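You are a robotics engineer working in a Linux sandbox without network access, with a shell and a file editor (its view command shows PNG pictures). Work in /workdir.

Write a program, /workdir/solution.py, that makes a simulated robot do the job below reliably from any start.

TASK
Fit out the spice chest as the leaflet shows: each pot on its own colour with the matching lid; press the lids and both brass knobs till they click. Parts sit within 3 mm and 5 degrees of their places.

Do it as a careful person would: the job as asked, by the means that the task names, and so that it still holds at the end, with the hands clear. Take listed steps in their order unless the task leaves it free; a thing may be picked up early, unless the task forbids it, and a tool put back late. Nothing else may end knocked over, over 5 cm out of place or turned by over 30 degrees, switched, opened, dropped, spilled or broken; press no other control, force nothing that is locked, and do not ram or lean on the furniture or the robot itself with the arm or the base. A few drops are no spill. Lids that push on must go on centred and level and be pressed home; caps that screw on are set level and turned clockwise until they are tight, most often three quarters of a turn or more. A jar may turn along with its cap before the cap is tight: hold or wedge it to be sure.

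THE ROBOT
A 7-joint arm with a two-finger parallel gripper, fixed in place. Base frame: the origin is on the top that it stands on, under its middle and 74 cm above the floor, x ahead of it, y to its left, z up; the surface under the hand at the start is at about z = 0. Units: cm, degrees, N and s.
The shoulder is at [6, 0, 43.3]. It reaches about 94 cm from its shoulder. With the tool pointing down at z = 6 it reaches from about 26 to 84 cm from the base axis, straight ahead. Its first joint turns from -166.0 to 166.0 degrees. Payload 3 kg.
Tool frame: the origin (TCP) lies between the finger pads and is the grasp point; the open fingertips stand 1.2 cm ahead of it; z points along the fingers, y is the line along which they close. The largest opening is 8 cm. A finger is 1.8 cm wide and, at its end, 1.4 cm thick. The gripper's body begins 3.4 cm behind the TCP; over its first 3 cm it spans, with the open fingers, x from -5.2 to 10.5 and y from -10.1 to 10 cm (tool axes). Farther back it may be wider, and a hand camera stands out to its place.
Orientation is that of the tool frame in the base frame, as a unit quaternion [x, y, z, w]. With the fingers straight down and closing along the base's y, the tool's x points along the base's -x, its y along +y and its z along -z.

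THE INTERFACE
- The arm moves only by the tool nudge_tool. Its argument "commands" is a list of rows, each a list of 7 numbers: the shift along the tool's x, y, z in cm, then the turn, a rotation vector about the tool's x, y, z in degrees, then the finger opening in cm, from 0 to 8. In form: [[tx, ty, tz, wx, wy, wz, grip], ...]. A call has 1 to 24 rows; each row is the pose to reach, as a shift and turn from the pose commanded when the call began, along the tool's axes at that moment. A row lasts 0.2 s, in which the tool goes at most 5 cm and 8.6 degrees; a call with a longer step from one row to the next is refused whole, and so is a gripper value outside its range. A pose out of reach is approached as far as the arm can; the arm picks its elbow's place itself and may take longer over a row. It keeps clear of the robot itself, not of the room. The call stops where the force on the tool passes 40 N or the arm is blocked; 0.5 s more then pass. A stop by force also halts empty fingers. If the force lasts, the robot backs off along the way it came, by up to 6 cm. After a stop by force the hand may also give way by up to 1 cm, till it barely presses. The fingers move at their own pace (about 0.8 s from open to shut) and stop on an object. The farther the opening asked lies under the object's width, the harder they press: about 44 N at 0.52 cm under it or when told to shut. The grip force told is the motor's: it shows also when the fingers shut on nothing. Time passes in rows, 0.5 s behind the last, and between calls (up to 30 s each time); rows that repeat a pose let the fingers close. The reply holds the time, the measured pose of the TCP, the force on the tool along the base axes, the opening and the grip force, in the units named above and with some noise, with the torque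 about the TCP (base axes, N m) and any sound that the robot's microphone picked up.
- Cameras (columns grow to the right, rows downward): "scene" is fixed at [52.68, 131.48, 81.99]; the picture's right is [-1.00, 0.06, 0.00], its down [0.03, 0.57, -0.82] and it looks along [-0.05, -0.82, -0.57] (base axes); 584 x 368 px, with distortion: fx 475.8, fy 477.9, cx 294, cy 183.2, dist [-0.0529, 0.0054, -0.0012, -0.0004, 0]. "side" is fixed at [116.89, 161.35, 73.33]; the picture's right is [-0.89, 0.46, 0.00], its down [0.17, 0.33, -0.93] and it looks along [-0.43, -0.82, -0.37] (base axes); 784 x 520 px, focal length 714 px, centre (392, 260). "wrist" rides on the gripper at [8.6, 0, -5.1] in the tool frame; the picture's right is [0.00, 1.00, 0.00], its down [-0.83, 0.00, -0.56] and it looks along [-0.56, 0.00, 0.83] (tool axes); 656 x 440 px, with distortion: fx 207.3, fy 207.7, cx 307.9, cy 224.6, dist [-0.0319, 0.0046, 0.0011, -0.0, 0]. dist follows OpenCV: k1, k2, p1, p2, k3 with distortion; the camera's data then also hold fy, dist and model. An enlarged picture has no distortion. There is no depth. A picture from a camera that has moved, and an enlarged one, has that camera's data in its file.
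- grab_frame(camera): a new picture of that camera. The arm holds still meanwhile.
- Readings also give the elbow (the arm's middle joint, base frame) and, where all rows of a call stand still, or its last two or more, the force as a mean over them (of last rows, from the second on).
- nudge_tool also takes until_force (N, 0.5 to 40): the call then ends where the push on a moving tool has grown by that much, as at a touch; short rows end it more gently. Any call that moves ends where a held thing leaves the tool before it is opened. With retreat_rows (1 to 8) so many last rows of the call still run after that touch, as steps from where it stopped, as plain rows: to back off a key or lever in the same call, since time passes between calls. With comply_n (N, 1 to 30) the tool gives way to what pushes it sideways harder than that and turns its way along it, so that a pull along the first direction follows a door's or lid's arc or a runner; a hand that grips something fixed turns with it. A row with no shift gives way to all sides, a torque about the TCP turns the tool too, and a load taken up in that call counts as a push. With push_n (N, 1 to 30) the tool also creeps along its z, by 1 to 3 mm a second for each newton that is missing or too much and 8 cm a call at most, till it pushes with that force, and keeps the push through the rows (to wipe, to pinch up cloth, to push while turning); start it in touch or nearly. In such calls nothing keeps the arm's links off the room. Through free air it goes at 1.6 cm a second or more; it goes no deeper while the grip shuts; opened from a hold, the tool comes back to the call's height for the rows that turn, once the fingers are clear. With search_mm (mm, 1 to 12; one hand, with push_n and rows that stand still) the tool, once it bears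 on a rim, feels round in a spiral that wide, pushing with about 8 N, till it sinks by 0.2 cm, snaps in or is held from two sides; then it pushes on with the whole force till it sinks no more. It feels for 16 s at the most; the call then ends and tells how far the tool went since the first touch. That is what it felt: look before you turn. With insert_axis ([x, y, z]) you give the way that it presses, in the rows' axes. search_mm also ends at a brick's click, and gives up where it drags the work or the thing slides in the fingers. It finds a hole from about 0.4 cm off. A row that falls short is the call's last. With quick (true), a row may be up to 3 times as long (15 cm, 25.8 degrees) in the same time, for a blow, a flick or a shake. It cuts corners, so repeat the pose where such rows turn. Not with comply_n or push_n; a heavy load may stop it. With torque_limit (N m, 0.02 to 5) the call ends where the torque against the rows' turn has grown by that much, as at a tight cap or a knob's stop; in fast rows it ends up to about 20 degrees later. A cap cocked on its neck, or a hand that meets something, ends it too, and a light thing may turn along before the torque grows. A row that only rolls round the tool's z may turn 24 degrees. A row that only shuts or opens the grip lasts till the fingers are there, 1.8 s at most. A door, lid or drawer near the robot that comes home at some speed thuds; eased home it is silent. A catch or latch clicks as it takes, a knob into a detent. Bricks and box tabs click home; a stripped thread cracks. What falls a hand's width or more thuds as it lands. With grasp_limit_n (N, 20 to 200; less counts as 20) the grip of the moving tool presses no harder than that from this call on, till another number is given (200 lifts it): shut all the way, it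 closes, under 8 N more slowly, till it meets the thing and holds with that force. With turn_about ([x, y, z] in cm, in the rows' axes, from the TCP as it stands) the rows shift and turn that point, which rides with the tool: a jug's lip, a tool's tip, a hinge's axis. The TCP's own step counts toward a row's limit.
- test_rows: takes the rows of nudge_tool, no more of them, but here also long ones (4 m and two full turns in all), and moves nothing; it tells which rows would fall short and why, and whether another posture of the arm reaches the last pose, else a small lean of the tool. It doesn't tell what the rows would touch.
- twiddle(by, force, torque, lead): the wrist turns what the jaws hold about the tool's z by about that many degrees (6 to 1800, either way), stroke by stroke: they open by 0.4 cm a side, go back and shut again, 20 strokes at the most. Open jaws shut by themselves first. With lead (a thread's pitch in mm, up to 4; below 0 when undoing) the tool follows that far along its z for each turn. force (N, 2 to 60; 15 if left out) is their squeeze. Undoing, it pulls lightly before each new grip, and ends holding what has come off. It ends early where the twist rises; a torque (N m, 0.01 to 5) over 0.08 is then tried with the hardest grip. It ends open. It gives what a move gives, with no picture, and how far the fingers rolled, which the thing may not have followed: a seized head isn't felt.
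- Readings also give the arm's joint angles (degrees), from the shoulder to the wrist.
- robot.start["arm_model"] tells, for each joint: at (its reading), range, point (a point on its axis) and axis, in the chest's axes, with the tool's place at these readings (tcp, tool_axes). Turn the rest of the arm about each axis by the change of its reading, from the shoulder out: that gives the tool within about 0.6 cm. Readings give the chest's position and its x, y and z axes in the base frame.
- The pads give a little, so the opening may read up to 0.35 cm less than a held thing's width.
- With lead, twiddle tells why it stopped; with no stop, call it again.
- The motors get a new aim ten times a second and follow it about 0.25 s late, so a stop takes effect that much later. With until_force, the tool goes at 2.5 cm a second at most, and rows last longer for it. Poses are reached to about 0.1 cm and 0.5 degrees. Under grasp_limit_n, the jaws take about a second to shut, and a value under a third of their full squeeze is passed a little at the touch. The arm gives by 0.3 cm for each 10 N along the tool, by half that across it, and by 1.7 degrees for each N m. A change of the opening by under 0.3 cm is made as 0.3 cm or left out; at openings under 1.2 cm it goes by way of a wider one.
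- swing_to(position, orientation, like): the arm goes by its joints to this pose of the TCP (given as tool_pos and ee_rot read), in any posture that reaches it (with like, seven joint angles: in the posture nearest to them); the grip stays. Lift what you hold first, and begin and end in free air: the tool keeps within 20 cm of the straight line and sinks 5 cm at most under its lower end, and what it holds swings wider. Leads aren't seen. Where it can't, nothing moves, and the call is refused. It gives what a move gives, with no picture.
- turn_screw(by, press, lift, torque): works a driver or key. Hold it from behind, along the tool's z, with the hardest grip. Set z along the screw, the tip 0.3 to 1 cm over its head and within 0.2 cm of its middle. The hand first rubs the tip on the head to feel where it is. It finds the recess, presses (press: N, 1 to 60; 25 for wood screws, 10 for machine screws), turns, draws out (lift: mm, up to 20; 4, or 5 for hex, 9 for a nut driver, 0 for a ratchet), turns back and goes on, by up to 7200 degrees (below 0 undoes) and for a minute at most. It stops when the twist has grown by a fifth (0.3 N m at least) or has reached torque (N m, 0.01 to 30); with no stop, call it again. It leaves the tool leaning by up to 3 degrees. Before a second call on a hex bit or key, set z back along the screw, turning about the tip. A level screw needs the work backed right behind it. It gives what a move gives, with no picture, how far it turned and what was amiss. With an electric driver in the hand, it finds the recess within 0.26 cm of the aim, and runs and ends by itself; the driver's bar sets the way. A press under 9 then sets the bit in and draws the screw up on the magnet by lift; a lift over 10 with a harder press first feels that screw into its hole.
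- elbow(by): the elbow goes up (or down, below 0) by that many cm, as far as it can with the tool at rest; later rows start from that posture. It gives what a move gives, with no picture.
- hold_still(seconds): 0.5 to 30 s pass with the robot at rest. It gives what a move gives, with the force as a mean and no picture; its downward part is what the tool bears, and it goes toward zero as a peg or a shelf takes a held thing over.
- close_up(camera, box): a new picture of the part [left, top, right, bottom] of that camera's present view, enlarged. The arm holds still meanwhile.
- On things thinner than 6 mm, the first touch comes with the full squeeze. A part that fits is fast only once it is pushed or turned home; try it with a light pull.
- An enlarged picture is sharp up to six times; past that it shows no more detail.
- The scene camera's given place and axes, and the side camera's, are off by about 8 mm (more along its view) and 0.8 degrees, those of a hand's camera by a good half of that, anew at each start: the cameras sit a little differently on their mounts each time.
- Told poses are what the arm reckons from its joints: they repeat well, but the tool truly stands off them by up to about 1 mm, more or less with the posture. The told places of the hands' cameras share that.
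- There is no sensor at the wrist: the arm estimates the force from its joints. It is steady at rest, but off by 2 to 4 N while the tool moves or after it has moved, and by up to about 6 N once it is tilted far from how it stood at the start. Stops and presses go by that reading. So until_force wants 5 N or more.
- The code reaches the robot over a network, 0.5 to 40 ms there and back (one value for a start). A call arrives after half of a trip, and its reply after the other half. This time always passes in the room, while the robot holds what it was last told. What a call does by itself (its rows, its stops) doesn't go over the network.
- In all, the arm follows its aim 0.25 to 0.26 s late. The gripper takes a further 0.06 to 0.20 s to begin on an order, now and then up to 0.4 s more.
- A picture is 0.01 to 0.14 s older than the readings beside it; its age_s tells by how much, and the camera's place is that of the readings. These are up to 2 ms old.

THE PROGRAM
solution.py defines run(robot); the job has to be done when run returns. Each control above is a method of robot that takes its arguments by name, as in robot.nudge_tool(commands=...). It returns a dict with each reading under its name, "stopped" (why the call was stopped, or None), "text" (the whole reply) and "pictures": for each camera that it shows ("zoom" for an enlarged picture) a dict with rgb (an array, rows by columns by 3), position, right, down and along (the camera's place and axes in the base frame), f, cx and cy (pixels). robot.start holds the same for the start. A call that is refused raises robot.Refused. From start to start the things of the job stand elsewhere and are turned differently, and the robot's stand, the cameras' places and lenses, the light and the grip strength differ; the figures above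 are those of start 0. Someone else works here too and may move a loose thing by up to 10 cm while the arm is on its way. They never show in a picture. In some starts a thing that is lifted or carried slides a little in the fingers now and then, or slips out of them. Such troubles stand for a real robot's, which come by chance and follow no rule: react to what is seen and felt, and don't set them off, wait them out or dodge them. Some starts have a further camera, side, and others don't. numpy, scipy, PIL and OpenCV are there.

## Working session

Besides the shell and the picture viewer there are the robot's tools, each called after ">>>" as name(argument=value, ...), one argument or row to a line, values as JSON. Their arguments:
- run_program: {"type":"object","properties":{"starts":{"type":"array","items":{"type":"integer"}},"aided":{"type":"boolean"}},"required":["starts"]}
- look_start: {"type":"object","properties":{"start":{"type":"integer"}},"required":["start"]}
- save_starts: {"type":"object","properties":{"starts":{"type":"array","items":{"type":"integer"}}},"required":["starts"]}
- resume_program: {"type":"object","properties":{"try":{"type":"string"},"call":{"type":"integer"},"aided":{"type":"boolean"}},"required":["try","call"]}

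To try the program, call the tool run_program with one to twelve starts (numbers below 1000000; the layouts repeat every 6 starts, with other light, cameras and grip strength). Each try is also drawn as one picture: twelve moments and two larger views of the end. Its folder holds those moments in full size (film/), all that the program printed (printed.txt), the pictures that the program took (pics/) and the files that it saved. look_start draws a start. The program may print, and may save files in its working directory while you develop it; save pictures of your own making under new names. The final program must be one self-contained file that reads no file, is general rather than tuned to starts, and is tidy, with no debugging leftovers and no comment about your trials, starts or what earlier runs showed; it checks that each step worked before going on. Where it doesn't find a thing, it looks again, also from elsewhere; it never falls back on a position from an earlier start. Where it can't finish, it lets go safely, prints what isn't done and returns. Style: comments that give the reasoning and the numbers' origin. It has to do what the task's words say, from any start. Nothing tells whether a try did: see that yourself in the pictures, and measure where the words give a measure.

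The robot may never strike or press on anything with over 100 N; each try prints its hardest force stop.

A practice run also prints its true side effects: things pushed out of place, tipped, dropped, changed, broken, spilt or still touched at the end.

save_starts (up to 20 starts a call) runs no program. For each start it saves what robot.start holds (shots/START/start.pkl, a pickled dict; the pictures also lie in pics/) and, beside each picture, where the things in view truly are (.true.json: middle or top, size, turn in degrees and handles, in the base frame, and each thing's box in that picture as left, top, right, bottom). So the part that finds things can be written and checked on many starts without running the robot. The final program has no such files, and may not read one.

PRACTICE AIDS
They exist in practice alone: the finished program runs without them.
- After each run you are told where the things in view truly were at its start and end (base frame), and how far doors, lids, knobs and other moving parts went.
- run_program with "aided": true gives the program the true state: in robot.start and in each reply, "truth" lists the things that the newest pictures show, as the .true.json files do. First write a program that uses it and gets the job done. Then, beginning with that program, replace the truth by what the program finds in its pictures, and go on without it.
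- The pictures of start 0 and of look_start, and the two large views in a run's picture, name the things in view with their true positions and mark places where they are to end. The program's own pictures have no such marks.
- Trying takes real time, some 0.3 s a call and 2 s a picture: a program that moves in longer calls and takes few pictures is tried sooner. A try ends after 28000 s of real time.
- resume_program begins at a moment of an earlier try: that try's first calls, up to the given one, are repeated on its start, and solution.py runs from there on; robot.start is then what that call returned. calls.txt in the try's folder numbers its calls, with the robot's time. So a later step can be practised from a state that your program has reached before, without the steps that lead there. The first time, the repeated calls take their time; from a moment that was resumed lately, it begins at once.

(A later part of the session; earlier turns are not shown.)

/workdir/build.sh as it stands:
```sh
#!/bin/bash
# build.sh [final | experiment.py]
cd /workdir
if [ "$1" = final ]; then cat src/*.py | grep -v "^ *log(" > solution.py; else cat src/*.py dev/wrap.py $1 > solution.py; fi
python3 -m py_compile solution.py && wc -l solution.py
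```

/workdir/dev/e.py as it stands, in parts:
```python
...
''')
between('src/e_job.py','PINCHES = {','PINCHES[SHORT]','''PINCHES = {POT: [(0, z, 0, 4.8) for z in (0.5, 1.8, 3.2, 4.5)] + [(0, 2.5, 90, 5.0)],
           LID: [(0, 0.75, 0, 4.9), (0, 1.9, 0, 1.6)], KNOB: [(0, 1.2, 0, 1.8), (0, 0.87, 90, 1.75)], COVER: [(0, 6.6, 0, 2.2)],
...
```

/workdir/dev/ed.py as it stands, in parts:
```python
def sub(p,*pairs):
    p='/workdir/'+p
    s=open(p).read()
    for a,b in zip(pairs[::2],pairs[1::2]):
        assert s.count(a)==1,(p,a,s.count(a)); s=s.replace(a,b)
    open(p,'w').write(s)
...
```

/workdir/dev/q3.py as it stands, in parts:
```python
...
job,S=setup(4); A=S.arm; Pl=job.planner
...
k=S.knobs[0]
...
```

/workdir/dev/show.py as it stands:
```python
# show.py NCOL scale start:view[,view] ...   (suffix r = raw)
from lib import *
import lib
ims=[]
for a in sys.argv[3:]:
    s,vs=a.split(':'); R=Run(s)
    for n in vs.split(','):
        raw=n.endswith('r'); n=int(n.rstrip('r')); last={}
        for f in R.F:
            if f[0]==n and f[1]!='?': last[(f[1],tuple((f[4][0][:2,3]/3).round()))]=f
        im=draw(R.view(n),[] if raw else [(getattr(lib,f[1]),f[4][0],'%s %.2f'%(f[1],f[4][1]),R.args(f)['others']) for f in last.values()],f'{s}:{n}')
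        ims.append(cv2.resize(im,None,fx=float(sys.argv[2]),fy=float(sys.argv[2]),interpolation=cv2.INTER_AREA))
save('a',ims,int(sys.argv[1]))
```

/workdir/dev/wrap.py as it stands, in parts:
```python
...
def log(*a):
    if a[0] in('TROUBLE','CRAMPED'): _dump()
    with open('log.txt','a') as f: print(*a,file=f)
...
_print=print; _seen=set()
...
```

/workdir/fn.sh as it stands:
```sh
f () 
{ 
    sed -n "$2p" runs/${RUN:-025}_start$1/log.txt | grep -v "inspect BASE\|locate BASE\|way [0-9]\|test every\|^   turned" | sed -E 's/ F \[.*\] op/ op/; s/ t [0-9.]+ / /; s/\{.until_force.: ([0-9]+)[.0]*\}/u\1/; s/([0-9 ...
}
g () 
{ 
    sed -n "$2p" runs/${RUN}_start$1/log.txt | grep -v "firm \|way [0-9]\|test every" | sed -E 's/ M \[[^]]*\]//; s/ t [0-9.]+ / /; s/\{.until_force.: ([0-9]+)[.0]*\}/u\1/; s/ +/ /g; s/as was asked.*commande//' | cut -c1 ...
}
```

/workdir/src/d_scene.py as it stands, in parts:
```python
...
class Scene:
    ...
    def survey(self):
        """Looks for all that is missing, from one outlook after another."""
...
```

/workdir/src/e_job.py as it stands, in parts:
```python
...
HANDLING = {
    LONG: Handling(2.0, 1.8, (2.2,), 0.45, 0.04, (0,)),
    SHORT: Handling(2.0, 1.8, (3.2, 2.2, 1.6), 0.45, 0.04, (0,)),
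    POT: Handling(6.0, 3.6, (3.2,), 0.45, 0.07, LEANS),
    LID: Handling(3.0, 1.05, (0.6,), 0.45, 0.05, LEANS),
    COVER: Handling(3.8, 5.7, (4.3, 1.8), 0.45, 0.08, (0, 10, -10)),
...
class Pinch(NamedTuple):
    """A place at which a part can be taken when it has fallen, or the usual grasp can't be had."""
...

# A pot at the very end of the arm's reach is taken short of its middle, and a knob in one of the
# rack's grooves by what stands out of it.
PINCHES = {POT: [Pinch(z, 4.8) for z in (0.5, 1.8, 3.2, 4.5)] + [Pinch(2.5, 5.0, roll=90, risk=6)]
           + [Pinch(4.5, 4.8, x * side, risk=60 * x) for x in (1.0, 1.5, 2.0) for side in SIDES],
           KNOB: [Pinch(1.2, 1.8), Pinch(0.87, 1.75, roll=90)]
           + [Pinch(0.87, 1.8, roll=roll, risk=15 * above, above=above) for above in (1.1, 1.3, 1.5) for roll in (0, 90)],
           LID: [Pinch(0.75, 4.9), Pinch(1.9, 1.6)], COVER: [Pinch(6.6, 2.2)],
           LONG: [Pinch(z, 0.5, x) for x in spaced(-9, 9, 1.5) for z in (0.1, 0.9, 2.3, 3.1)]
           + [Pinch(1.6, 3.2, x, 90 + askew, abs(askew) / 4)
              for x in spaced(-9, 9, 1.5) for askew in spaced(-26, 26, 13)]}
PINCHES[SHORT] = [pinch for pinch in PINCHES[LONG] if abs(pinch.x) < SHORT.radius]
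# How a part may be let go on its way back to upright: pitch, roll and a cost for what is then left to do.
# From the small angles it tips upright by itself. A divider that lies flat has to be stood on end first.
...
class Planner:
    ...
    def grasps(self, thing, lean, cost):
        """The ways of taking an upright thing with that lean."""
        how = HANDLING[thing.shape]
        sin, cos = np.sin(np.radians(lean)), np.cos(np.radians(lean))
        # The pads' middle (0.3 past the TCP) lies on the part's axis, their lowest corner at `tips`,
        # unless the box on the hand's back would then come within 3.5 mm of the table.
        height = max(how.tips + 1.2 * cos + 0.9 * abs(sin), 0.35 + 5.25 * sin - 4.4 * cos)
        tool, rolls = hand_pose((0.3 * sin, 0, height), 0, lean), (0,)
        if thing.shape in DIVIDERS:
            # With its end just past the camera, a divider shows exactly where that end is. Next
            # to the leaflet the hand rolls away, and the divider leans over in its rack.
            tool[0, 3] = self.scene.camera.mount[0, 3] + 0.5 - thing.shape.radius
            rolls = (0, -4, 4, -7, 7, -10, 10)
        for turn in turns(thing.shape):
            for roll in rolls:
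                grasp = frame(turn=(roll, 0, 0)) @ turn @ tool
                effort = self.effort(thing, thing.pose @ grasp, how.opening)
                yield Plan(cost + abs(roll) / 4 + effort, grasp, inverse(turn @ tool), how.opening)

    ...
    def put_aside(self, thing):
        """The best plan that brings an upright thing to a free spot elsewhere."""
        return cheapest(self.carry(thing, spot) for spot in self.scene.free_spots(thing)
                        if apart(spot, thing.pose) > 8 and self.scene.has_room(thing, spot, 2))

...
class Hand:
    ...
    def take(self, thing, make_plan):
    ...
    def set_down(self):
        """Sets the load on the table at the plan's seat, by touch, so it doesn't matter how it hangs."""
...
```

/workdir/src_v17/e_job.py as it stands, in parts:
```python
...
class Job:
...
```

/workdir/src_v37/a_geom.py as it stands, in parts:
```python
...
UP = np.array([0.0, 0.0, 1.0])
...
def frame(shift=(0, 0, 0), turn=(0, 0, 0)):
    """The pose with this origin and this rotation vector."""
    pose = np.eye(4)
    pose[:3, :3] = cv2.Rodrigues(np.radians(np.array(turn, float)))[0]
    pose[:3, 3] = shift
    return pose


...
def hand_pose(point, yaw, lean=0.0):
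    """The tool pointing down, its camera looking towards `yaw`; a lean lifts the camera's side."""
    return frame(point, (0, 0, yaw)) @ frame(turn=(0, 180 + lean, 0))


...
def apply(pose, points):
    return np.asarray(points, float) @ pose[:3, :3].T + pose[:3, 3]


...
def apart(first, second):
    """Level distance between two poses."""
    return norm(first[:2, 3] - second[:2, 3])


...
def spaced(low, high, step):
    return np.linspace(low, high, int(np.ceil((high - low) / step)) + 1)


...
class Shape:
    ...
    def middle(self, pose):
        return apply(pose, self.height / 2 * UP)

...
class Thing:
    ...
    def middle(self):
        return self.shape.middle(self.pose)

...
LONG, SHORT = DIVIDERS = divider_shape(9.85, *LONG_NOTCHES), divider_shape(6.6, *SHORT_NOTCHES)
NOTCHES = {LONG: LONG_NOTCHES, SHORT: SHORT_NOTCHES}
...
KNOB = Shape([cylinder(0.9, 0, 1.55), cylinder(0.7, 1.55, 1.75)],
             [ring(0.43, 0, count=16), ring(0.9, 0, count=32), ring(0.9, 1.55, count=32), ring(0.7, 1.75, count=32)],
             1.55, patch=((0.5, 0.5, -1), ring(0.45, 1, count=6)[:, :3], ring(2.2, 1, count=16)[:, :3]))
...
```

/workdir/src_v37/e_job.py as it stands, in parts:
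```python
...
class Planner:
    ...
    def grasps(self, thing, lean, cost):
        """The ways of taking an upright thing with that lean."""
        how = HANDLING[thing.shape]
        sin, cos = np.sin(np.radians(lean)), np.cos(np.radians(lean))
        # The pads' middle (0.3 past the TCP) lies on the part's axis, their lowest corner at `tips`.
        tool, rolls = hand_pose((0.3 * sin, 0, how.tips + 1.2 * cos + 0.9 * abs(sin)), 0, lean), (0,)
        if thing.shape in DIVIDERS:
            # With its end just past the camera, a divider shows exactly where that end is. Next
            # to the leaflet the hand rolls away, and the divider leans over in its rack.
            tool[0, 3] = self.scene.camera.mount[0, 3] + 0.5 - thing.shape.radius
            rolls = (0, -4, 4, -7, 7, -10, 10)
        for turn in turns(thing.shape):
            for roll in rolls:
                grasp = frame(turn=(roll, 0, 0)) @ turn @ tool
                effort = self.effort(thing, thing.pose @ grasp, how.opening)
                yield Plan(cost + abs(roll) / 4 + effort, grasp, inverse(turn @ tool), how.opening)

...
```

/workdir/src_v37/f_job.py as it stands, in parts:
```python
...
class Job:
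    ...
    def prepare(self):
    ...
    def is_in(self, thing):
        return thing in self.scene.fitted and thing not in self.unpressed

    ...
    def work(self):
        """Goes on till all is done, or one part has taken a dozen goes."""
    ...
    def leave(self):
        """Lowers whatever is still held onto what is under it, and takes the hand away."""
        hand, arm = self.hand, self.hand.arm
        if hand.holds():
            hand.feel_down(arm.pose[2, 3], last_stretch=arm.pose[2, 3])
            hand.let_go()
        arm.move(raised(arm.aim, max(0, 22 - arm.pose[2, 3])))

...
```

```bash
cd /workdir/dev && python3 - <<'EOF'
from ed import *
sub('src/e_job.py',
'''        # The pads' middle (0.3 past the TCP) lies on the part's axis, their lowest corner at `tips`,
        # unless the box on the hand's back would then come within 3.5 mm of the table.
        height = max(how.tips + 1.2 * cos + 0.9 * abs(sin), 0.35 + 5.25 * sin - 4.4 * cos)
        tool, rolls = hand_pose((0.3 * sin, 0, height), 0, lean), (0,)
''',
'''        # The pads' middle (0.3 past the TCP) lies on the part's axis, their lowest corner at `tips`.
        tool, rolls = hand_pose((0.3 * sin, 0, how.tips + 1.2 * cos + 0.9 * abs(sin)), 0, lean), (0,)
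        # Leaning far over, the hand stays back by as much as keeps the box on its back 3.5 mm off the table.
        tool = tool @ frame(min(0, apply(tool, (-5.25, 0, -4.4))[2] - 0.35) / cos * UP)
''')
EOF
python3 q3.py | head -11
cat > x29.py <<'EOF'
def _run(robot):
    job=Job(robot); S,H,A,Pl=job.scene,job.hand,job.scene.arm,job.planner
    job.prepare(); S.survey()
    HANDLING[KNOB]=HANDLING[KNOB]._replace(leans=(0,-3,10,20,28,57))
    for lid in S.lids.values():
        if min(apart(lid.pose,k.pose) for k in S.knobs)<20 or True:
            if lid.middle[0]<30:
                H.take(lid,lambda:Pl.put_aside(lid)); H.set_down()
    job.order=[S.cover,*S.knobs]
    job.work(); log('SUMMARY',[(t.name,job.is_in(t)) for t in job.order]); job.leave()
def print(*a,**k):
    if k: _print(*a,**k)
EOF
cd .. && ./build.sh dev/x29.py
```

```text
(16.6, -5.15) grasp 7.3 (16.83 -5.21 2.18 y-15.0 l54.0) spare 0.41 1s
(16.2, -5.2) grasp 8.7 (16.74 -5.34 2.36 y-15.0 l57.0) spare 0.82 1s
(15.45, 6.15) grasp 9.8 (16.01 6.15 2.36 y0.0 l57.0) spare 0.48 1s
(15.2, 6.03) grasp 11.2 (15.74 6.17 2.36 y15.0 l57.0) spare 0.37 1s
(15.0, 6.0) grasp 13.8 (15.54 6.14 2.36 y15.0 l57.0) spare 0.19 1s
(14.8, 5.9) pinch 51.1 (15.05 5.97 2.52 y15.0 l60.0) spare 0.15 6s
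(14.4, 5.9) pinch none
(16.8, 6.56) grasp 6.9 (17.03 6.62 2.18 y15.0 l54.0) spare 1.20 1s
(17, 0) grasp 9.1 (17.56 0.00 2.36 y0.0 l57.0) spare 0.43 1s
(16, 0) pinch none
(14, 10) grasp 18.7 (14.24 10.00 2.18 y0.0 l54.0) spare 1.14 1s
2109 solution.py
```

>>> run_program(
  starts=[64,34],
  aided=true,
)

```text
start 64: the program ran to its end; ended at 443 s after 246 calls; force stops 0; side effects: none; picture: runs/043_start64/film.png
truly, at the start (base frame, cm): teak chest base middle [48.8, 20.3, 3.0], turned -135.0 degrees; long divider middle [42.1, -13.3, 2.1], turned -145.0 degrees; short divider middle [37.5, -6.7, 2.1], turned -145.0 degrees; short divider middle [39.8, -10.0, 2.1], turned -145.0 degrees; brown spice pot middle [77.8, 45.1, 2.5], turned -119.0 degrees; red spice pot middle [73.4, 36.3, 2.5], turned -104.0 degrees; yellow spice pot middle [53.1, 41.7, 2.5], turned -144.0 degrees; green spice pot middle [59.4, 38.0, 2.5], turned -135.0 degrees; black spice pot middle [67.0, 41.4, 2.5], turned -138.0 degrees; chest cover middle [63.3, 10.5, 3.9], turned -139.0 degrees; white spice pot middle [64.1, 50.7, 2.5], turned -133.0 degrees; red pot lid middle [18.6, 14.1, 1.1], turned -167.0 degrees; brown pot lid middle [35.6, 26.8, 1.1], turned -168.0 degrees; white pot lid middle [32.6, 0.2, 1.1], turned -130.0 degrees; green pot lid middle [24.9, 3.2, 1.1], turned -113.0 degrees; black pot lid middle [39.3, 4.2, 1.1], turned -132.0 degrees
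truly, at the end (base frame, cm): teak chest base middle [48.8, 20.3, 3.0], turned -135.0 degrees; long divider middle [42.1, -13.3, 2.1], turned -145.0 degrees; short divider middle [37.5, -6.7, 2.1], turned -145.0 degrees; short divider middle [39.8, -10.0, 2.1], turned -145.0 degrees; brown spice pot middle [77.8, 45.1, 2.5], turned -119.0 degrees; red spice pot middle [73.4, 36.3, 2.5], turned -104.0 degrees; yellow spice pot middle [53.1, 41.7, 2.5], turned -144.0 degrees; green spice pot middle [59.4, 38.0, 2.5], turned -135.0 degrees; black spice pot middle [67.0, 41.4, 2.5], turned -138.0 degrees; chest cover middle [48.7, 20.3, 8.1], turned -135.0 degrees; white spice pot middle [64.1, 50.7, 2.5], turned -133.0 degrees; red pot lid middle [41.7, 35.9, 1.1], turned -122.0 degrees; brown pot lid middle [35.6, 26.8, 1.1], turned -168.0 degrees; white pot lid middle [32.6, 0.2, 1.1], turned -130.0 degrees; green pot lid middle [47.7, -23.2, 1.1], turned 112.0 degrees; black pot lid middle [39.3, 4.2, 1.1], turned -132.0 degrees

start 34: the program ran to its end; ended at 449 s after 260 calls; force stops 0; side effects: none; picture: runs/043_start34/film.png
truly, at the start (base frame, cm): teak chest base middle [48.8, 20.3, 3.0], turned -135.0 degrees; long divider middle [42.1, -13.3, 2.1], turned -145.0 degrees; short divider middle [37.5, -6.7, 2.1], turned -145.0 degrees; short divider middle [39.8, -10.0, 2.1], turned -145.0 degrees; brown spice pot middle [77.8, 45.0, 2.5], turned -119.0 degrees; red spice pot middle [73.4, 36.2, 2.5], turned -104.0 degrees; yellow spice pot middle [53.2, 41.7, 2.5], turned -144.0 degrees; green spice pot middle [59.4, 37.9, 2.5], turned -135.0 degrees; black spice pot middle [67.0, 41.4, 2.5], turned -138.0 degrees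; chest cover middle [63.3, 10.5, 3.9], turned -139.0 degrees; white spice pot middle [64.1, 50.7, 2.5], turned -134.0 degrees; red pot lid middle [18.6, 14.1, 1.1], turned -167.0 degrees; brown pot lid middle [35.6, 26.7, 1.1], turned -168.0 degrees; white pot lid middle [32.6, 0.2, 1.1], turned -131.0 degrees; green pot lid middle [24.9, 3.1, 1.1], turned -113.0 degrees; black pot lid middle [39.3, 4.2, 1.1], turned -132.0 degrees
truly, at the end (base frame, cm): teak chest base middle [48.7, 20.4, 3.0], turned -136.0 degrees; long divider middle [42.1, -13.3, 2.1], turned -145.0 degrees; short divider middle [37.5, -6.7, 2.1], turned -145.0 degrees; short divider middle [39.8, -10.0, 2.1], turned -145.0 degrees; brown spice pot middle [77.8, 45.0, 2.5], turned -119.0 degrees; red spice pot middle [73.4, 36.2, 2.5], turned -104.0 degrees; yellow spice pot middle [53.2, 41.7, 2.5], turned -144.0 degrees; green spice pot middle [59.4, 37.9, 2.5], turned -135.0 degrees; black spice pot middle [67.0, 41.4, 2.5], turned -138.0 degrees; chest cover middle [48.7, 20.4, 8.1], turned -136.0 degrees; white spice pot middle [64.1, 50.7, 2.5], turned -134.0 degrees; red pot lid middle [40.9, 34.2, 1.1], turned -122.0 degrees; brown pot lid middle [35.6, 26.7, 1.1], turned -168.0 degrees; white pot lid middle [32.6, 0.2, 1.1], turned -131.0 degrees; green pot lid middle [47.9, -22.9, 1.1], turned 112.0 degrees; black pot lid middle [41.3, 0.6, 1.1], turned -135.0 degrees
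```

```bash
cd /workdir && for s in 64 34; do echo == $s; awk '/^PLAN .* knob/{k=1} k' runs/043_start$s/log.txt | grep "^PLAN\|^TROUBLE\|^SUMM\|would fall\|^HOLD\|PIN\|Traceback" | cut -c1-175 | awk '/^HOLD/{h++; if(h>2) next} /^PLAN/{h=0} {print}'; done
```

```text
== 64
PLAN first knob (16.45 -5.19 -0.00 y-0.00 t0.0) 10.5 (56.68 2.91 0.00 y45.00 t0.0) (57.16 3.18 2.36 y30.0 l57.0) (16.99 -5.34 2.36 y-15.0 l57.0)
HOLD [ 0.01 -0.03 -0.04  0.01 -0.   -0.  ] (16.51 -5.24 0.07 y-0.11 t0.2)
HOLD [ 0.   -0.05 -0.05  0.    0.01  0.  ] (22.19 -6.78 3.84 y-0.12 t0.2)
PLAN first knob (56.65 2.84 0.00 y44.96 t0.0) 8.2 (39.81 11.42 4.63 y-15.19 t0.0) (39.80 11.41 6.63 y44.8 l-3.0) (56.66 2.82 2.00 y105.0 l-3.0)
HOLD [ 0.04  0.05 -0.06  0.02 -0.02 -0.01] (56.62 2.90 0.08 y45.54 t0.2)
HOLD [ 0.03  0.06 -0.07  0.01 -0.04  0.01] (56.70 2.57 7.08 y45.52 t0.2)
   fit v76 locate PIN (39.82 11.45 4.63 y44.81 t0.0) s0.56 v1.00 d [ 0.03  0.02  0.   -0.    0.   -0.  ]
PLAN second knob (15.21 6.06 -0.00 y-0.00 t0.0) 12.9 (56.68 2.91 0.00 y15.00 t0.0) (57.16 3.18 2.36 y30.0 l57.0) (15.75 6.20 2.36 y15.0 l57.0)
HOLD [ 0.2  -0.03 -0.15 -0.17  0.46 -0.27] (15.25 5.95 0.21 y-0.07 t0.6)
HOLD [ 0.19 -0.01 -0.13 -0.16  0.45 -0.28] (20.92 7.52 4.08 y-0.07 t0.7)
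PLAN second knob (56.60 2.91 0.00 y15.85 t0.0) 3.3 (57.55 29.03 4.63 y59.81 t0.0) (57.65 29.13 6.86 y44.8 l28.0) (56.74 2.91 2.23 y0.8 l28.0)
HOLD [ 0.1  -0.04 -0.14 -0.18  0.05 -0.08] (56.61 2.94 0.14 y15.82 t0.2)
HOLD [ 0.09 -0.02 -0.14 -0.17  0.04 -0.08] (59.89 2.99 6.33 y15.82 t0.2)
   fit v94 locate PIN (57.57 29.01 4.63 y44.81 t0.0) s0.74 v1.00 d [-0.   -0.03  0.   -0.   -0.   -0.  ]
SUMMARY [('cover', True), ('first knob', True), ('second knob', True)]
== 34
PLAN first knob (16.68 -5.15 -0.00 y-0.00 t0.0) 10.4 (56.87 3.01 0.00 y45.00 t0.0) (57.35 3.29 2.36 y30.0 l57.0) (17.22 -5.29 2.36 y-15.0 l57.0)
HOLD [-0.    0.06 -0.02  0.01  0.   -0.  ] (16.72 -5.05 0.03 y0.05 t0.2)
HOLD [ 0.    0.07 -0.   -0.01  0.    0.  ] (22.47 -6.52 3.87 y0.03 t0.2)
PLAN first knob (56.88 3.02 -0.00 y45.42 t0.0) 7.8 (40.01 11.51 4.58 y-15.12 t0.0) (40.00 11.50 6.58 y44.9 l-3.0) (56.89 3.01 2.00 y105.4 l-3.0)
HOLD [ 0.03 -0.07 -0.05  0.01  0.   -0.  ] (56.98 3.05 0.05 y45.53 t0.0)
HOLD [ 0.02 -0.09 -0.04  0.03 -0.02 -0.01] (57.06 2.69 7.02 y45.53 t0.1)
   fit v77 locate PIN (40.06 11.51 4.58 y44.88 t0.0) s0.52 v1.00 d [ 0.03 -0.04  0.   -0.    0.    0.  ]
PLAN second knob (15.42 6.11 -0.00 y-0.00 t0.0) 11.5 (56.87 3.01 0.00 y30.00 t0.0) (57.35 3.29 2.36 y30.0 l57.0) (15.98 6.11 2.36 y-0.0 l57.0)
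HOLD [-0.    0.05 -0.03  0.01  0.   -0.  ] (15.45 6.20 0.04 y0.21 t0.1)
HOLD [-0.    0.06 -0.02  0.01  0.   -0.  ] (21.32 6.22 3.82 y0.16 t0.1)
PLAN second knob (56.87 3.02 0.00 y30.55 t0.0) 3.3 (57.73 29.16 4.58 y74.88 t0.0) (57.83 29.25 6.81 y44.9 l28.0) (57.01 3.02 2.23 y0.6 l28.0)
HOLD [ 0.01  0.02 -0.03  0.02  0.03  0.01] (56.93 3.07 0.05 y30.61 t0.2)
HOLD [ 0.    0.04 -0.01  0.01 -0.    0.01] (60.17 3.14 6.23 y30.61 t0.2)
   fit v98 locate PIN (57.72 29.14 4.58 y44.88 t0.0) s0.73 v1.00 d [-0.02 -0.01  0.   -0.   -0.   -0.  ]
SUMMARY [('cover', True), ('first knob', True), ('second knob', True)]
```

```bash
cd /workdir && cp -r src src_v38 && grep -n "^PLAN .* divider\|^TROUBLE .* divider\|^DROP\|^FALLEN\|^PLUMB\|^CRAMPED" runs/041_start62/log.txt | awk -F: '$1<1500' | sed -E 's/([0-9]\.[0-9])[0-9]([ )])/\1\2/g' | cut -c1-140 | head -64
```

```text
48:PLAN long divider (42.4 -12.2 0.5 y31.8 t0.0) 0.7 (49.7 20.6 1.9 y39.0 t0.0) (49.2 20.2 4.9 y39.1 l-0.0) (41.8 -12.6 3.5 y31.8 l0.0)
65:DROP long divider f0.0 (42.3 -12.0 7.5 y31.7 t4.6) #67
67:TROUBLE long divider it slipped out of the fingers (41.8 -12.6 10.5 y31.8 l-0.2) 0.0
92:FALLEN (44.1 -14.3 0.5 h32 e-0 t99) s0.9 v1.00
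96:FALLEN (44.1 -14.3 0.4 h32 e0 t98) s0.8 v0.93
97:CRAMPED long divider
98:PLAN first short divider (40.3 -8.8 0.5 y31.7 t0.0) 0.9 (53.7 -20.8 0.0 y0.0 t0.0) (56.3 -20.8 3.0 y0.0 l-0.0) (42.5 -7.5 3.5 y31.8 l-0.0
116:DROP first short divider f0.3 (44.7 -12.1 7.3 y21.0 t7.8) #100
118:TROUBLE long divider it slipped out of the fingers (47.5 -11.4 10.0 y21.1 l5.8) 0.0
144:FALLEN (45.2 -16.1 0.2 h11 e-0 t90) s0.6 v0.47
146:FALLEN (39.3 9.9 4.0 h122 e-18 t27) s0.5 v0.94
148:FALLEN (44.1 -17.0 1.6 h17 e-0 t0) s0.2 v0.78
150:FALLEN (45.2 -16.0 0.7 h11 e-3 t97) s0.9 v0.78
154:FALLEN (45.2 -16.0 0.8 h11 e-3 t95) s0.9 v0.69
155:PLAN long divider (43.3 -12.9 0.6 y-146.7 l-0.2) 87.1 (38.3 37.2 0.2 y120.0 t90.0) (43.4 31.4 1.5 y120.0 l0.0) (37.8 -18.3 1.8 y31.9 l0.
164:TROUBLE long divider it slipped out of the fingers (37.7 -18.3 2.0 y31.8 l0.2) 0.0
192:FALLEN (43.8 -13.9 0.3 h25 e0 t90) s0.6 v0.58
194:FALLEN (35.4 -6.0 2.1 h28 e-0 t180) s0.5 v0.70
196:FALLEN (41.1 -2.9 2.1 h28 e0 t180) s0.5 v0.65
198:FALLEN (42.9 -10.8 0.2 h25 e0 t90) s0.3 v0.80
200:FALLEN (43.8 -13.9 0.3 h25 e0 t90) s0.6 v0.50
202:FALLEN (53.8 16.2 0.8 h41 e-6 t82) s0.6 v0.68
206:FALLEN (53.8 16.2 0.8 h41 e-6 t82) s0.0 v0.00
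210:FALLEN (43.8 -13.9 0.5 h25 e-0 t99) s0.8 v0.63
214:FALLEN (43.7 -13.9 0.5 h24 e-0 t99) s0.7 v0.63
219:CRAMPED long divider
238:DROP first knob f0.9 (28.3 -14.2 7.9 y1.0 t23.4) #192
240:TROUBLE long divider it slipped out of the fingers (28.2 -15.3 9.9 y-47.1 l39.6) 0.0
265:FALLEN (23.1 -6.0 0.9 h83 e0 t90) s0.6 v1.00
267:FALLEN (23.1 -6.0 0.9 h82 e0 t90) s0.6 v1.00
269:FALLEN (55.1 -0.6 2.4 h-44 e-4 t94) s0.3 v0.42
273:FALLEN (23.1 -6.1 0.9 h82 e0 t90) s0.6 v1.00
274:CRAMPED long divider
275:PLAN second short divider (38.2 -4.5 0.5 y28.2 t0.0) 2.6 (39.7 38.0 0.0 y-180.0 t0.0) (37.1 38.0 3.0 y-180.0 l-0.0) (40.4 -3.3 3.5 y28.3
293:DROP second short divider f0.1 (41.9 0.7 7.1 y54.8 t5.3) #237
295:TROUBLE long divider it slipped out of the fingers (43.2 2.7 10.3 y54.9 l-3.9) 0.0
320:FALLEN (40.0 1.7 2.0 h50 e9 t119) s0.9 v0.97
324:FALLEN (40.0 1.7 2.0 h50 e9 t119) s0.9 v0.97
325:CRAMPED long divider
326:TROUBLE long divider there is no room for the hand (43.7 -4.4 31.0 y-6.9 l30.1) 0.0
350:FALLEN (43.8 -13.9 0.3 h24 e0 t90) s0.6 v0.61
352:FALLEN (42.9 -12.7 1.6 h25 e-0 t180) s0.3 v0.69
354:FALLEN (41.4 -11.5 0.3 h25 e0 t90) s0.4 v0.75
356:FALLEN (51.6 14.4 1.6 h37 e7 t74) s0.4 v0.57
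360:FALLEN (43.7 -13.9 0.5 h24 e-0 t99) s0.7 v0.63
361:CRAMPED long divider
362:TROUBLE long divider there is no room for the hand (44.4 -7.1 30.9 y-10.8 l29.4) 0.0
386:FALLEN (43.8 -14.0 0.3 h25 e0 t90) s0.5 v0.60
388:FALLEN (43.8 -13.9 0.3 h25 e0 t90) s0.6 v0.53
390:FALLEN (51.9 12.3 1.6 h41 e0 t180) s0.2 v0.65
392:FALLEN (53.9 16.2 1.0 h39 e-0 t83) s0.6 v0.65
396:FALLEN (53.4 15.1 3.4 h17 e7 t97) s0.0 v0.77
401:FALLEN (43.8 -13.9 0.5 h25 e-0 t99) s0.8 v0.65
405:FALLEN (43.7 -13.9 0.5 h25 e-0 t99) s0.7 v0.63
406:CRAMPED long divider
407:TROUBLE long divider there is no room for the hand (44.5 -7.0 31.0 y-10.6 l29.4) 0.0
431:FALLEN (43.8 -14.0 0.3 h25 e0 t90) s0.6 v0.61
433:FALLEN (41.3 -13.4 1.6 h25 e-0 t0) s0.4 v0.73
435:FALLEN (53.3 13.6 1.6 h35 e0 t180) s0.2 v0.94
437:FALLEN (53.7 15.8 1.9 h39 e-1 t96) s0.4 v0.38
441:FALLEN (43.8 -13.9 0.5 h24 e-0 t99) s0.7 v0.61
442:CRAMPED long divider
443:TROUBLE long divider there is no room for the hand (44.4 -7.2 31.0 y-10.7 l29.4) 0.0
467:FALLEN (43.8 -13.9 0.3 h25 e0 t90) s0.6 v0.60
```

```bash
cd /workdir && n=$(grep -n "^RESULT long" runs/041_start62/log.txt | cut -d: -f1); m=$(grep -n "^RESULT second short" runs/041_start62/log.txt | cut -d: -f1); sed -n "$n,${m}p" runs/041_start62/log.txt | awk '/^PLAN/{print $1,$2,$10,$11; getline; w=1} /^TROUBLE|^PLUMB|^RESULT/{print substr($0,1,70)} /^   same/{if(w){print substr($0,1,80)}; w=0}' | head -70
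```

```text
RESULT long divider STUCK None #432
PLAN first 83.9 (38.36
   same v318 0.91 turned 0.87 lead 0.54 free (45.0 -15.4 0.8 h6 e-3 t97) rest (4
PLAN first 41.6 (41.13
   same v322 0.94 turned 0.89 lead 0.56 free (39.7 38.1 0.2 h60 e-0 t90) rest (3
PLUMB (40.4 37.5 13.6 h-129 e88 t90) 0.82 [ 6.97 -0.25 -0.8  -4.95 -0.
PLUMB (39.8 38.0 9.6 h69 e90 t90) 0.83 [ 2.99 -0.04 -0.07  0.43 -0.06 
PLAN first 9.0 (39.75
   same v328 0.36 turned 0.22 lead 0.11 free (43.6 39.2 12.2 h149 e78 t89) rest 
TROUBLE first short divider things aren't as they were last seen (36.7
PLAN first 82.4 (38.37
   same v340 0.95 turned 0.90 lead 0.24 free (45.8 42.3 0.2 h34 e0 t90) rest (45
PLAN first 41.6 (41.14
   same v344 0.95 turned 0.89 lead 0.51 free (39.2 38.7 0.2 h-121 e-0 t90) rest 
PLUMB (40.4 37.5 12.8 h116 e-89 t89) 0.70 [-6.15  0.26 -0.79  6.14 -1.
PLUMB (38.7 36.2 9.4 h-109 e-88 t90) 0.64 [-2.79  2.04 -0.03 -1.44  0.
PLAN first 83.5 (40.55
   same v359 0.95 turned 0.92 lead 0.31 free (37.4 33.2 0.7 h61 e-4 t90) rest (3
PLAN first 82.3 (38.37
   same v363 0.95 turned 0.92 lead 0.49 free (39.6 38.0 0.2 h31 e0 t90) rest (39
PLAN first 41.6 (41.14
   same v367 0.94 turned 0.90 lead 0.51 free (39.9 38.3 0.2 h-120 e-0 t90) rest 
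PLUMB (39.7 38.0 13.4 h48 e-89 t90) 0.87 [-6.76  0.07  0.06  0.97  0.1
PLUMB (39.8 38.1 9.6 h-126 e-90 t90) 0.88 [-3.01 -0.07  0.01  0.41 -0.
PLAN first 7.6 (39.75
   same v373 0.29 turned 0.19 lead 0.12 free (39.3 37.0 7.8 h-173 e-86 t94) rest
TROUBLE first short divider things aren't as they were last seen (34.0
PLAN first 84.6 (39.76
   same v389 0.89 turned 0.85 lead 0.33 free (38.9 28.3 0.3 h53 e0 t90) rest (38
PLAN first 55.9 (41.15
   same v393 0.95 turned 0.91 lead 0.50 free (39.7 38.1 0.2 h-0 e0 t90) rest (39
PLUMB (40.4 37.5 13.6 h95 e-88 t89) 0.81 [-6.98  0.24 -0.75  5.31 -1.0
PLUMB (39.8 38.0 9.6 h-106 e-90 t90) 0.82 [-3.   -0.04 -0.02 -0.35  0.
PLAN first 8.3 (39.76
   same v399 0.26 turned 0.30 lead -0.06 free (36.2 44.3 13.3 h-64 e-51 t94) res
TROUBLE first short divider things aren't as they were last seen (37.7
RESULT first short divider STUCK None #683
PLAN second 94.1 (38.96
   same v401 0.91 turned 0.88 lead 0.96 free (40.0 1.7 2.1 h50 e9 t121) rest (40
PLAN second 48.8 (41.15
   same v405 0.95 turned 0.91 lead 0.37 free (38.8 37.1 0.3 h-27 e0 t90) rest (3
TROUBLE second short divider it slipped out of the fingers (38.65 37.3
PLAN second 48.9 (41.17
   same v418 0.95 turned 0.91 lead 0.22 free (38.4 36.5 0.3 h153 e-0 t90) rest (
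TROUBLE second short divider it slipped out of the fingers (38.02 36.6
PLAN second 48.9 (41.12
   same v431 0.94 turned 0.91 lead 0.21 free (38.5 36.4 0.3 h153 e-0 t90) rest (
TROUBLE second short divider it slipped out of the fingers (38.26 36.5
PLAN second 49.1 (41.12
   same v444 0.95 turned 0.91 lead 0.24 free (38.1 35.8 0.3 h153 e-0 t90) rest (
TROUBLE second short divider it slipped out of the fingers (37.97 35.9
PLAN second 49.3 (41.13
   same v457 0.95 turned 0.91 lead 0.23 free (37.8 35.2 0.2 h153 e-0 t90) rest (
TROUBLE second short divider it slipped out of the fingers (37.64 35.3
PLAN second 49.4 (41.12
   same v470 0.95 turned 0.91 lead 0.23 free (37.5 34.6 0.2 h153 e0 t90) rest (3
PLUMB (40.4 37.7 13.6 h-112 e88 t90) 0.81 [ 6.98 -0.16 -0.72 -5.38  0.
PLUMB (39.8 38.0 9.6 h87 e90 t90) 0.82 [ 3.04  0.02 -0.1  -0.05 -0.15 
PLAN second 82.3 (39.74
   same v484 0.84 turned 0.86 lead 0.33 free (43.4 42.0 0.2 h62 e0 t90) rest (43
PLAN second 60.9 (41.12
   same v497 0.95 turned 0.91 lead 0.30 free (39.9 37.4 0.2 h12 e0 t90) rest (39
TROUBLE second short divider it slipped out of the fingers (39.76 37.3
PLAN second 61.1 (41.14
   same v510 0.95 turned 0.92 lead 0.31 free (40.1 36.6 0.3 h12 e0 t90) rest (40
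TROUBLE second short divider it slipped out of the fingers (39.94 36.7
PLAN second 61.3 (41.15
   same v523 0.94 turned 0.91 lead 0.31 free (40.3 35.8 0.2 h11 e0 t91) rest (40
TROUBLE second short divider it slipped out of the fingers (40.13 35.8
PLAN second 61.8 (41.15
```

```bash
cd /workdir && export RUN=041; . ./fn.sh; n=$(grep -n "same v322" runs/041_start62/log.txt | cut -d: -f1); g 62 $((n+1)),$((n+24)) 125 | grep -v " fit "; echo; n=$(grep -n "same v418" runs/041_start62/log.txt | cut -d: -f1); g 62 $((n+1)),$((n+6)) 125; cd dev; python3 show.py 3 0.6 041_start62:325r,326r,327r,371r,372r,419
```

```text
 #458 nudge 15 u12 (39.73 38.26 1.60 y60.5 l47.9) F [-0.2, 0.2, -0.3] op 4.46 0.0 
 #460 nudge 1 (39.81 38.32 1.74 y60.4 l48.1) F [0.6, 0.9, 2.3] op 1.44 39.0 
 #461 nudge 5 (42.35 42.75 6.27 y60.4 l48.1) F [0.0, -0.4, 0.5] op 1.44 38.7 
 #462 swing 0 (42.34 42.70 13.00 y60.4 l48.1) F [0.2, -0.5, 0.2] op 1.44 39.5 [52 58 1 74 -7 96 -6] 
 #463 swing 0 (40.42 39.17 13.81 y-120.0 l-42.1) F [-0.2, -0.8, 0.3] op 1.44 39.2 [ 49 46 3 94 -8 82 -184] 
PLUMB (40.4 37.5 13.6 h-129 e88 t90) 0.82 [ 6.97 -0.25 -0.8 -4.95 -0.2 -1.64]
 #465 nudge 8 u15 (39.64 39.60 10.32 y-115.0 l-43.6) F [0.2, -0.8, 0.9] op 1.44 38.7 
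 #466 nudge 6 u15 (39.66 39.58 9.78 y-115.0 l-43.6) F [-0.1, -0.4, 0.6] op 1.44 39.6 
PLUMB (39.8 38.0 9.6 h69 e90 t90) 0.83 [ 2.99 -0.04 -0.07 0.43 -0.06 0.4 ]
 #468 nudge 2 u15 (39.57 39.72 8.80 y-115.6 l-43.1) F [0.8, 0.1, 0.9] op 1.44 39.6 
 #469 nudge 6 u15 (39.59 39.70 8.31 y-115.6 l-43.2) F [-0.1, 0.1, 0.5] op 1.44 38.7 
 #470 nudge 24 u9 (39.64 39.74 6.89 y-115.5 l-43.3) F [-0.3, -0.8, 6.6] op 1.44 38.7 
 #471 nudge 4 u9 (39.73 39.90 6.86 y-115.5 l-43.4) F [-0.9, 0.1, 14.6] op 1.44 39.0 
 #472 nudge 2 (39.71 39.88 6.87 y-115.5 l-43.2) F [1.2, -0.2, 11.5] op 1.44 38.6 
 #473 nudge 1 (39.69 39.87 6.86 y-115.6 l-43.2) F [0.5, -0.4, 0.6] op 4.54 0.1 
 #474 nudge 3 (41.62 44.04 11.62 y-115.4 l-43.2) F [1.4, -0.5, 0.7] op 4.54 0.0 
 same v326 0.77 turned 0.68 lead 0.15 free (40.6 38.5 6.6 h56 e65 t81) rest (40.9 39.1 6.6 h157 e90 t90) 0.34
PLAN first short divider (42.09 38.17 6.33 y-9.57 t80.7) 9.0 (39.75 38.03 0.00 y60.00 t0.0) (40.62 39.54 3.28 y60.0 l54.0) (3
 #476 nudge 1 (41.64 44.02 11.61 y-115.6 l-43.2) F [1.4, -0.3, 1.0] op 1.84 0.1 
 #477 swing 0 (41.66 43.93 16.01 y-115.6 l-43.1) F [0.9, 0.3, 2.0] op 1.84 0.0 [ 52 51 3 80 -9 91 -187] 

 #735 nudge 14 u12 (38.01 36.71 1.95 y153.1 l47.9) F [-1.3, -0.1, 1.9] op 4.5 0.2 row 14: touch d po 
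 fit v419 locate SHORT (37.72 35.02 0.24 y-144.13 t90.0) s0.94 v0.80 d [ 0. -0.01 -0.01 -0. 0. 0.01]
 #737 nudge 1 (38.02 36.67 1.98 y153.1 l48.1) F [-1.2, 0.0, 3.5] op 0.0 30.2 
TROUBLE second short divider it slipped out of the fingers (38.02 36.67 1.98 y153.1 l48.1) 0.0
 #738 nudge 8 (37.99 36.72 8.89 y153.1 l47.9) F [-0.6, -0.2, 0.2] op 0.0 30.2 
```

View /workdir/pics/a.png

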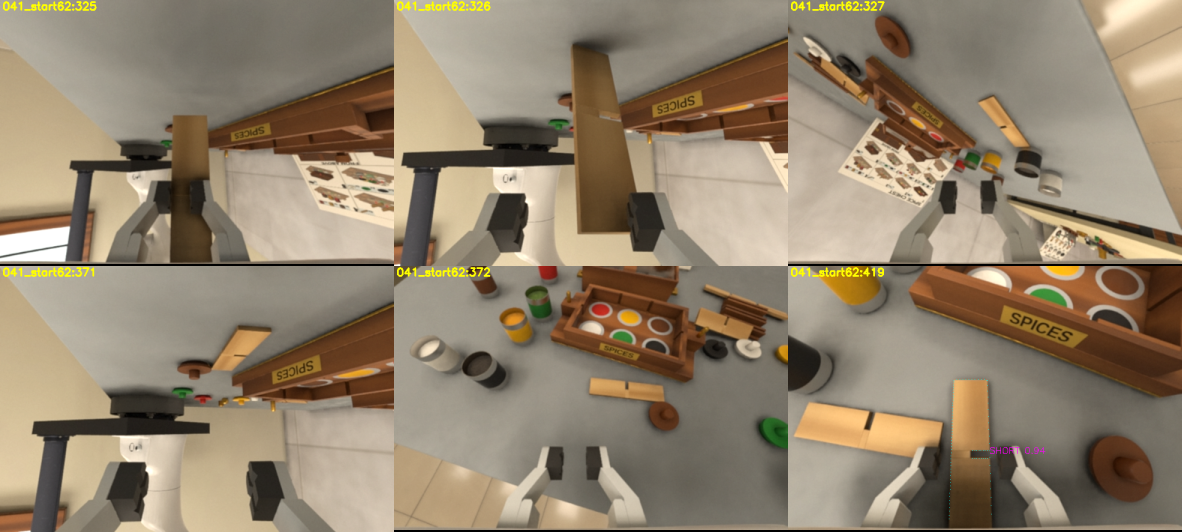

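```bash
cd /workdir && diff -rq src src_v38; cd dev && python3 - <<'EOF'
from ed import *
sub('src/e_job.py',
'''# A pot at the very end of the arm's reach''',
'''def divider_pinches(shape):
    """A divider is taken by its faces or its edges, but not where a fingertip would catch in a notch."""
    places = [x for x in spaced(-9, 9, 1.5) if abs(x) < shape.radius]
    whole = [x for x in places if all(abs(x - notch) > 0.6 for notch in NOTCHES[shape][0])]
    return ([Pinch(z, 0.5, x) for x in places for z in (0.1, 0.9, 2.3, 3.1)]
            + [Pinch(1.6, 3.2, x, 90 + askew, abs(askew) / 4) for x in whole for askew in spaced(-26, 26, 13)])


# A pot at the very end of the arm's reach''',
'''           LONG: [Pinch(z, 0.5, x) for x in spaced(-9, 9, 1.5) for z in (0.1, 0.9, 2.3, 3.1)]
           + [Pinch(1.6, 3.2, x, 90 + askew, abs(askew) / 4)
              for x in spaced(-9, 9, 1.5) for askew in spaced(-26, 26, 13)]}
PINCHES[SHORT] = [pinch for pinch in PINCHES[LONG] if abs(pinch.x) < SHORT.radius]
''',
'''           LONG: divider_pinches(LONG), SHORT: divider_pinches(SHORT)}
''')
EOF
cd .. && diff dev/x22.py dev/x23.py; ./build.sh dev/x23.py
```

```text
1d0
< RATE={'divider':.8,'pot':.5,'lid':.4,'cover':.5,'knob':.6}
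5,6c4,5
<     todo={t:max(0,rng.uniform(-.7,1)) for t in job.order if rng.random()<RATE[t.name.split()[-1]]}
<     swing=A.swing; dropped={}
---
>     todo={t:max(0,rng.uniform(-.5,1)) for t in S.dividers}
>     swing=A.swing
13c12
<                 g=frame(A.aim[:3,3],rng.uniform(0,8 if th is S.cover else 25 if th.shape.period else 50)*toward(rng.uniform(0,360)))@frame(-A.aim[:3,3])@A.aim
---
>                 g=frame(A.aim[:3,3],rng.uniform(0,20)*toward(rng.uniform(0,360)))@frame(-A.aim[:3,3])@A.aim
15c14
<             A.set_grip(H.plan.opening); log('DROP',th.name,'f%.2f'%f,P(A.pose@H.hold),'#%d'%robot.n); A.set_grip(0); dropped[th]=robot.n
---
>             A.set_grip(H.plan.opening); log('DROP',th.name,'f%.2f'%f,P(A.pose@H.hold),'#%d'%robot.n); A.set_grip(0)
19,34c18,23
<     for _ in range(6):
<         try: job.work(); res='STUCK'
<         except Missing as e: res='MISSING '+str(e)
<         th=job.next_part()
<         if th is None: break
<         log('RESULT',th.name,res,P(th.pose),'#%d'%robot.n)
<         job.leave(); H.load=None; job.shaken=False
<         for t in {th,*S.missing()}:
<             gone=[t]+[l for l,p in job.unpressed.items() if p is t]+(S.knobs if t is S.cover else [])
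<             job.order=[o for o in job.order if o not in gone]
<             if t in S.parts: S.parts.remove(t)
<             if t.pose is None:
<                 S.things.remove(t)
<                 for k in (S.pots,S.lids):
<                     for c in [c for c in k if k[c] is t]: del k[c]
<     log('SUMMARY',[(t.name,t in S.fitted) for t in dropped])
---
>     nx=job.next_part
>     job.next_part=lambda:(lambda t:t if t in S.dividers else None)(nx())
>     try: job.work(); res='STUCK'
>     except Missing as e: res='MISSING '+str(e)
>     th=job.next_part()
>     if th: log('RESULT',th.name,res,P(th.pose),'#%d'%robot.n)
2128 solution.py
```

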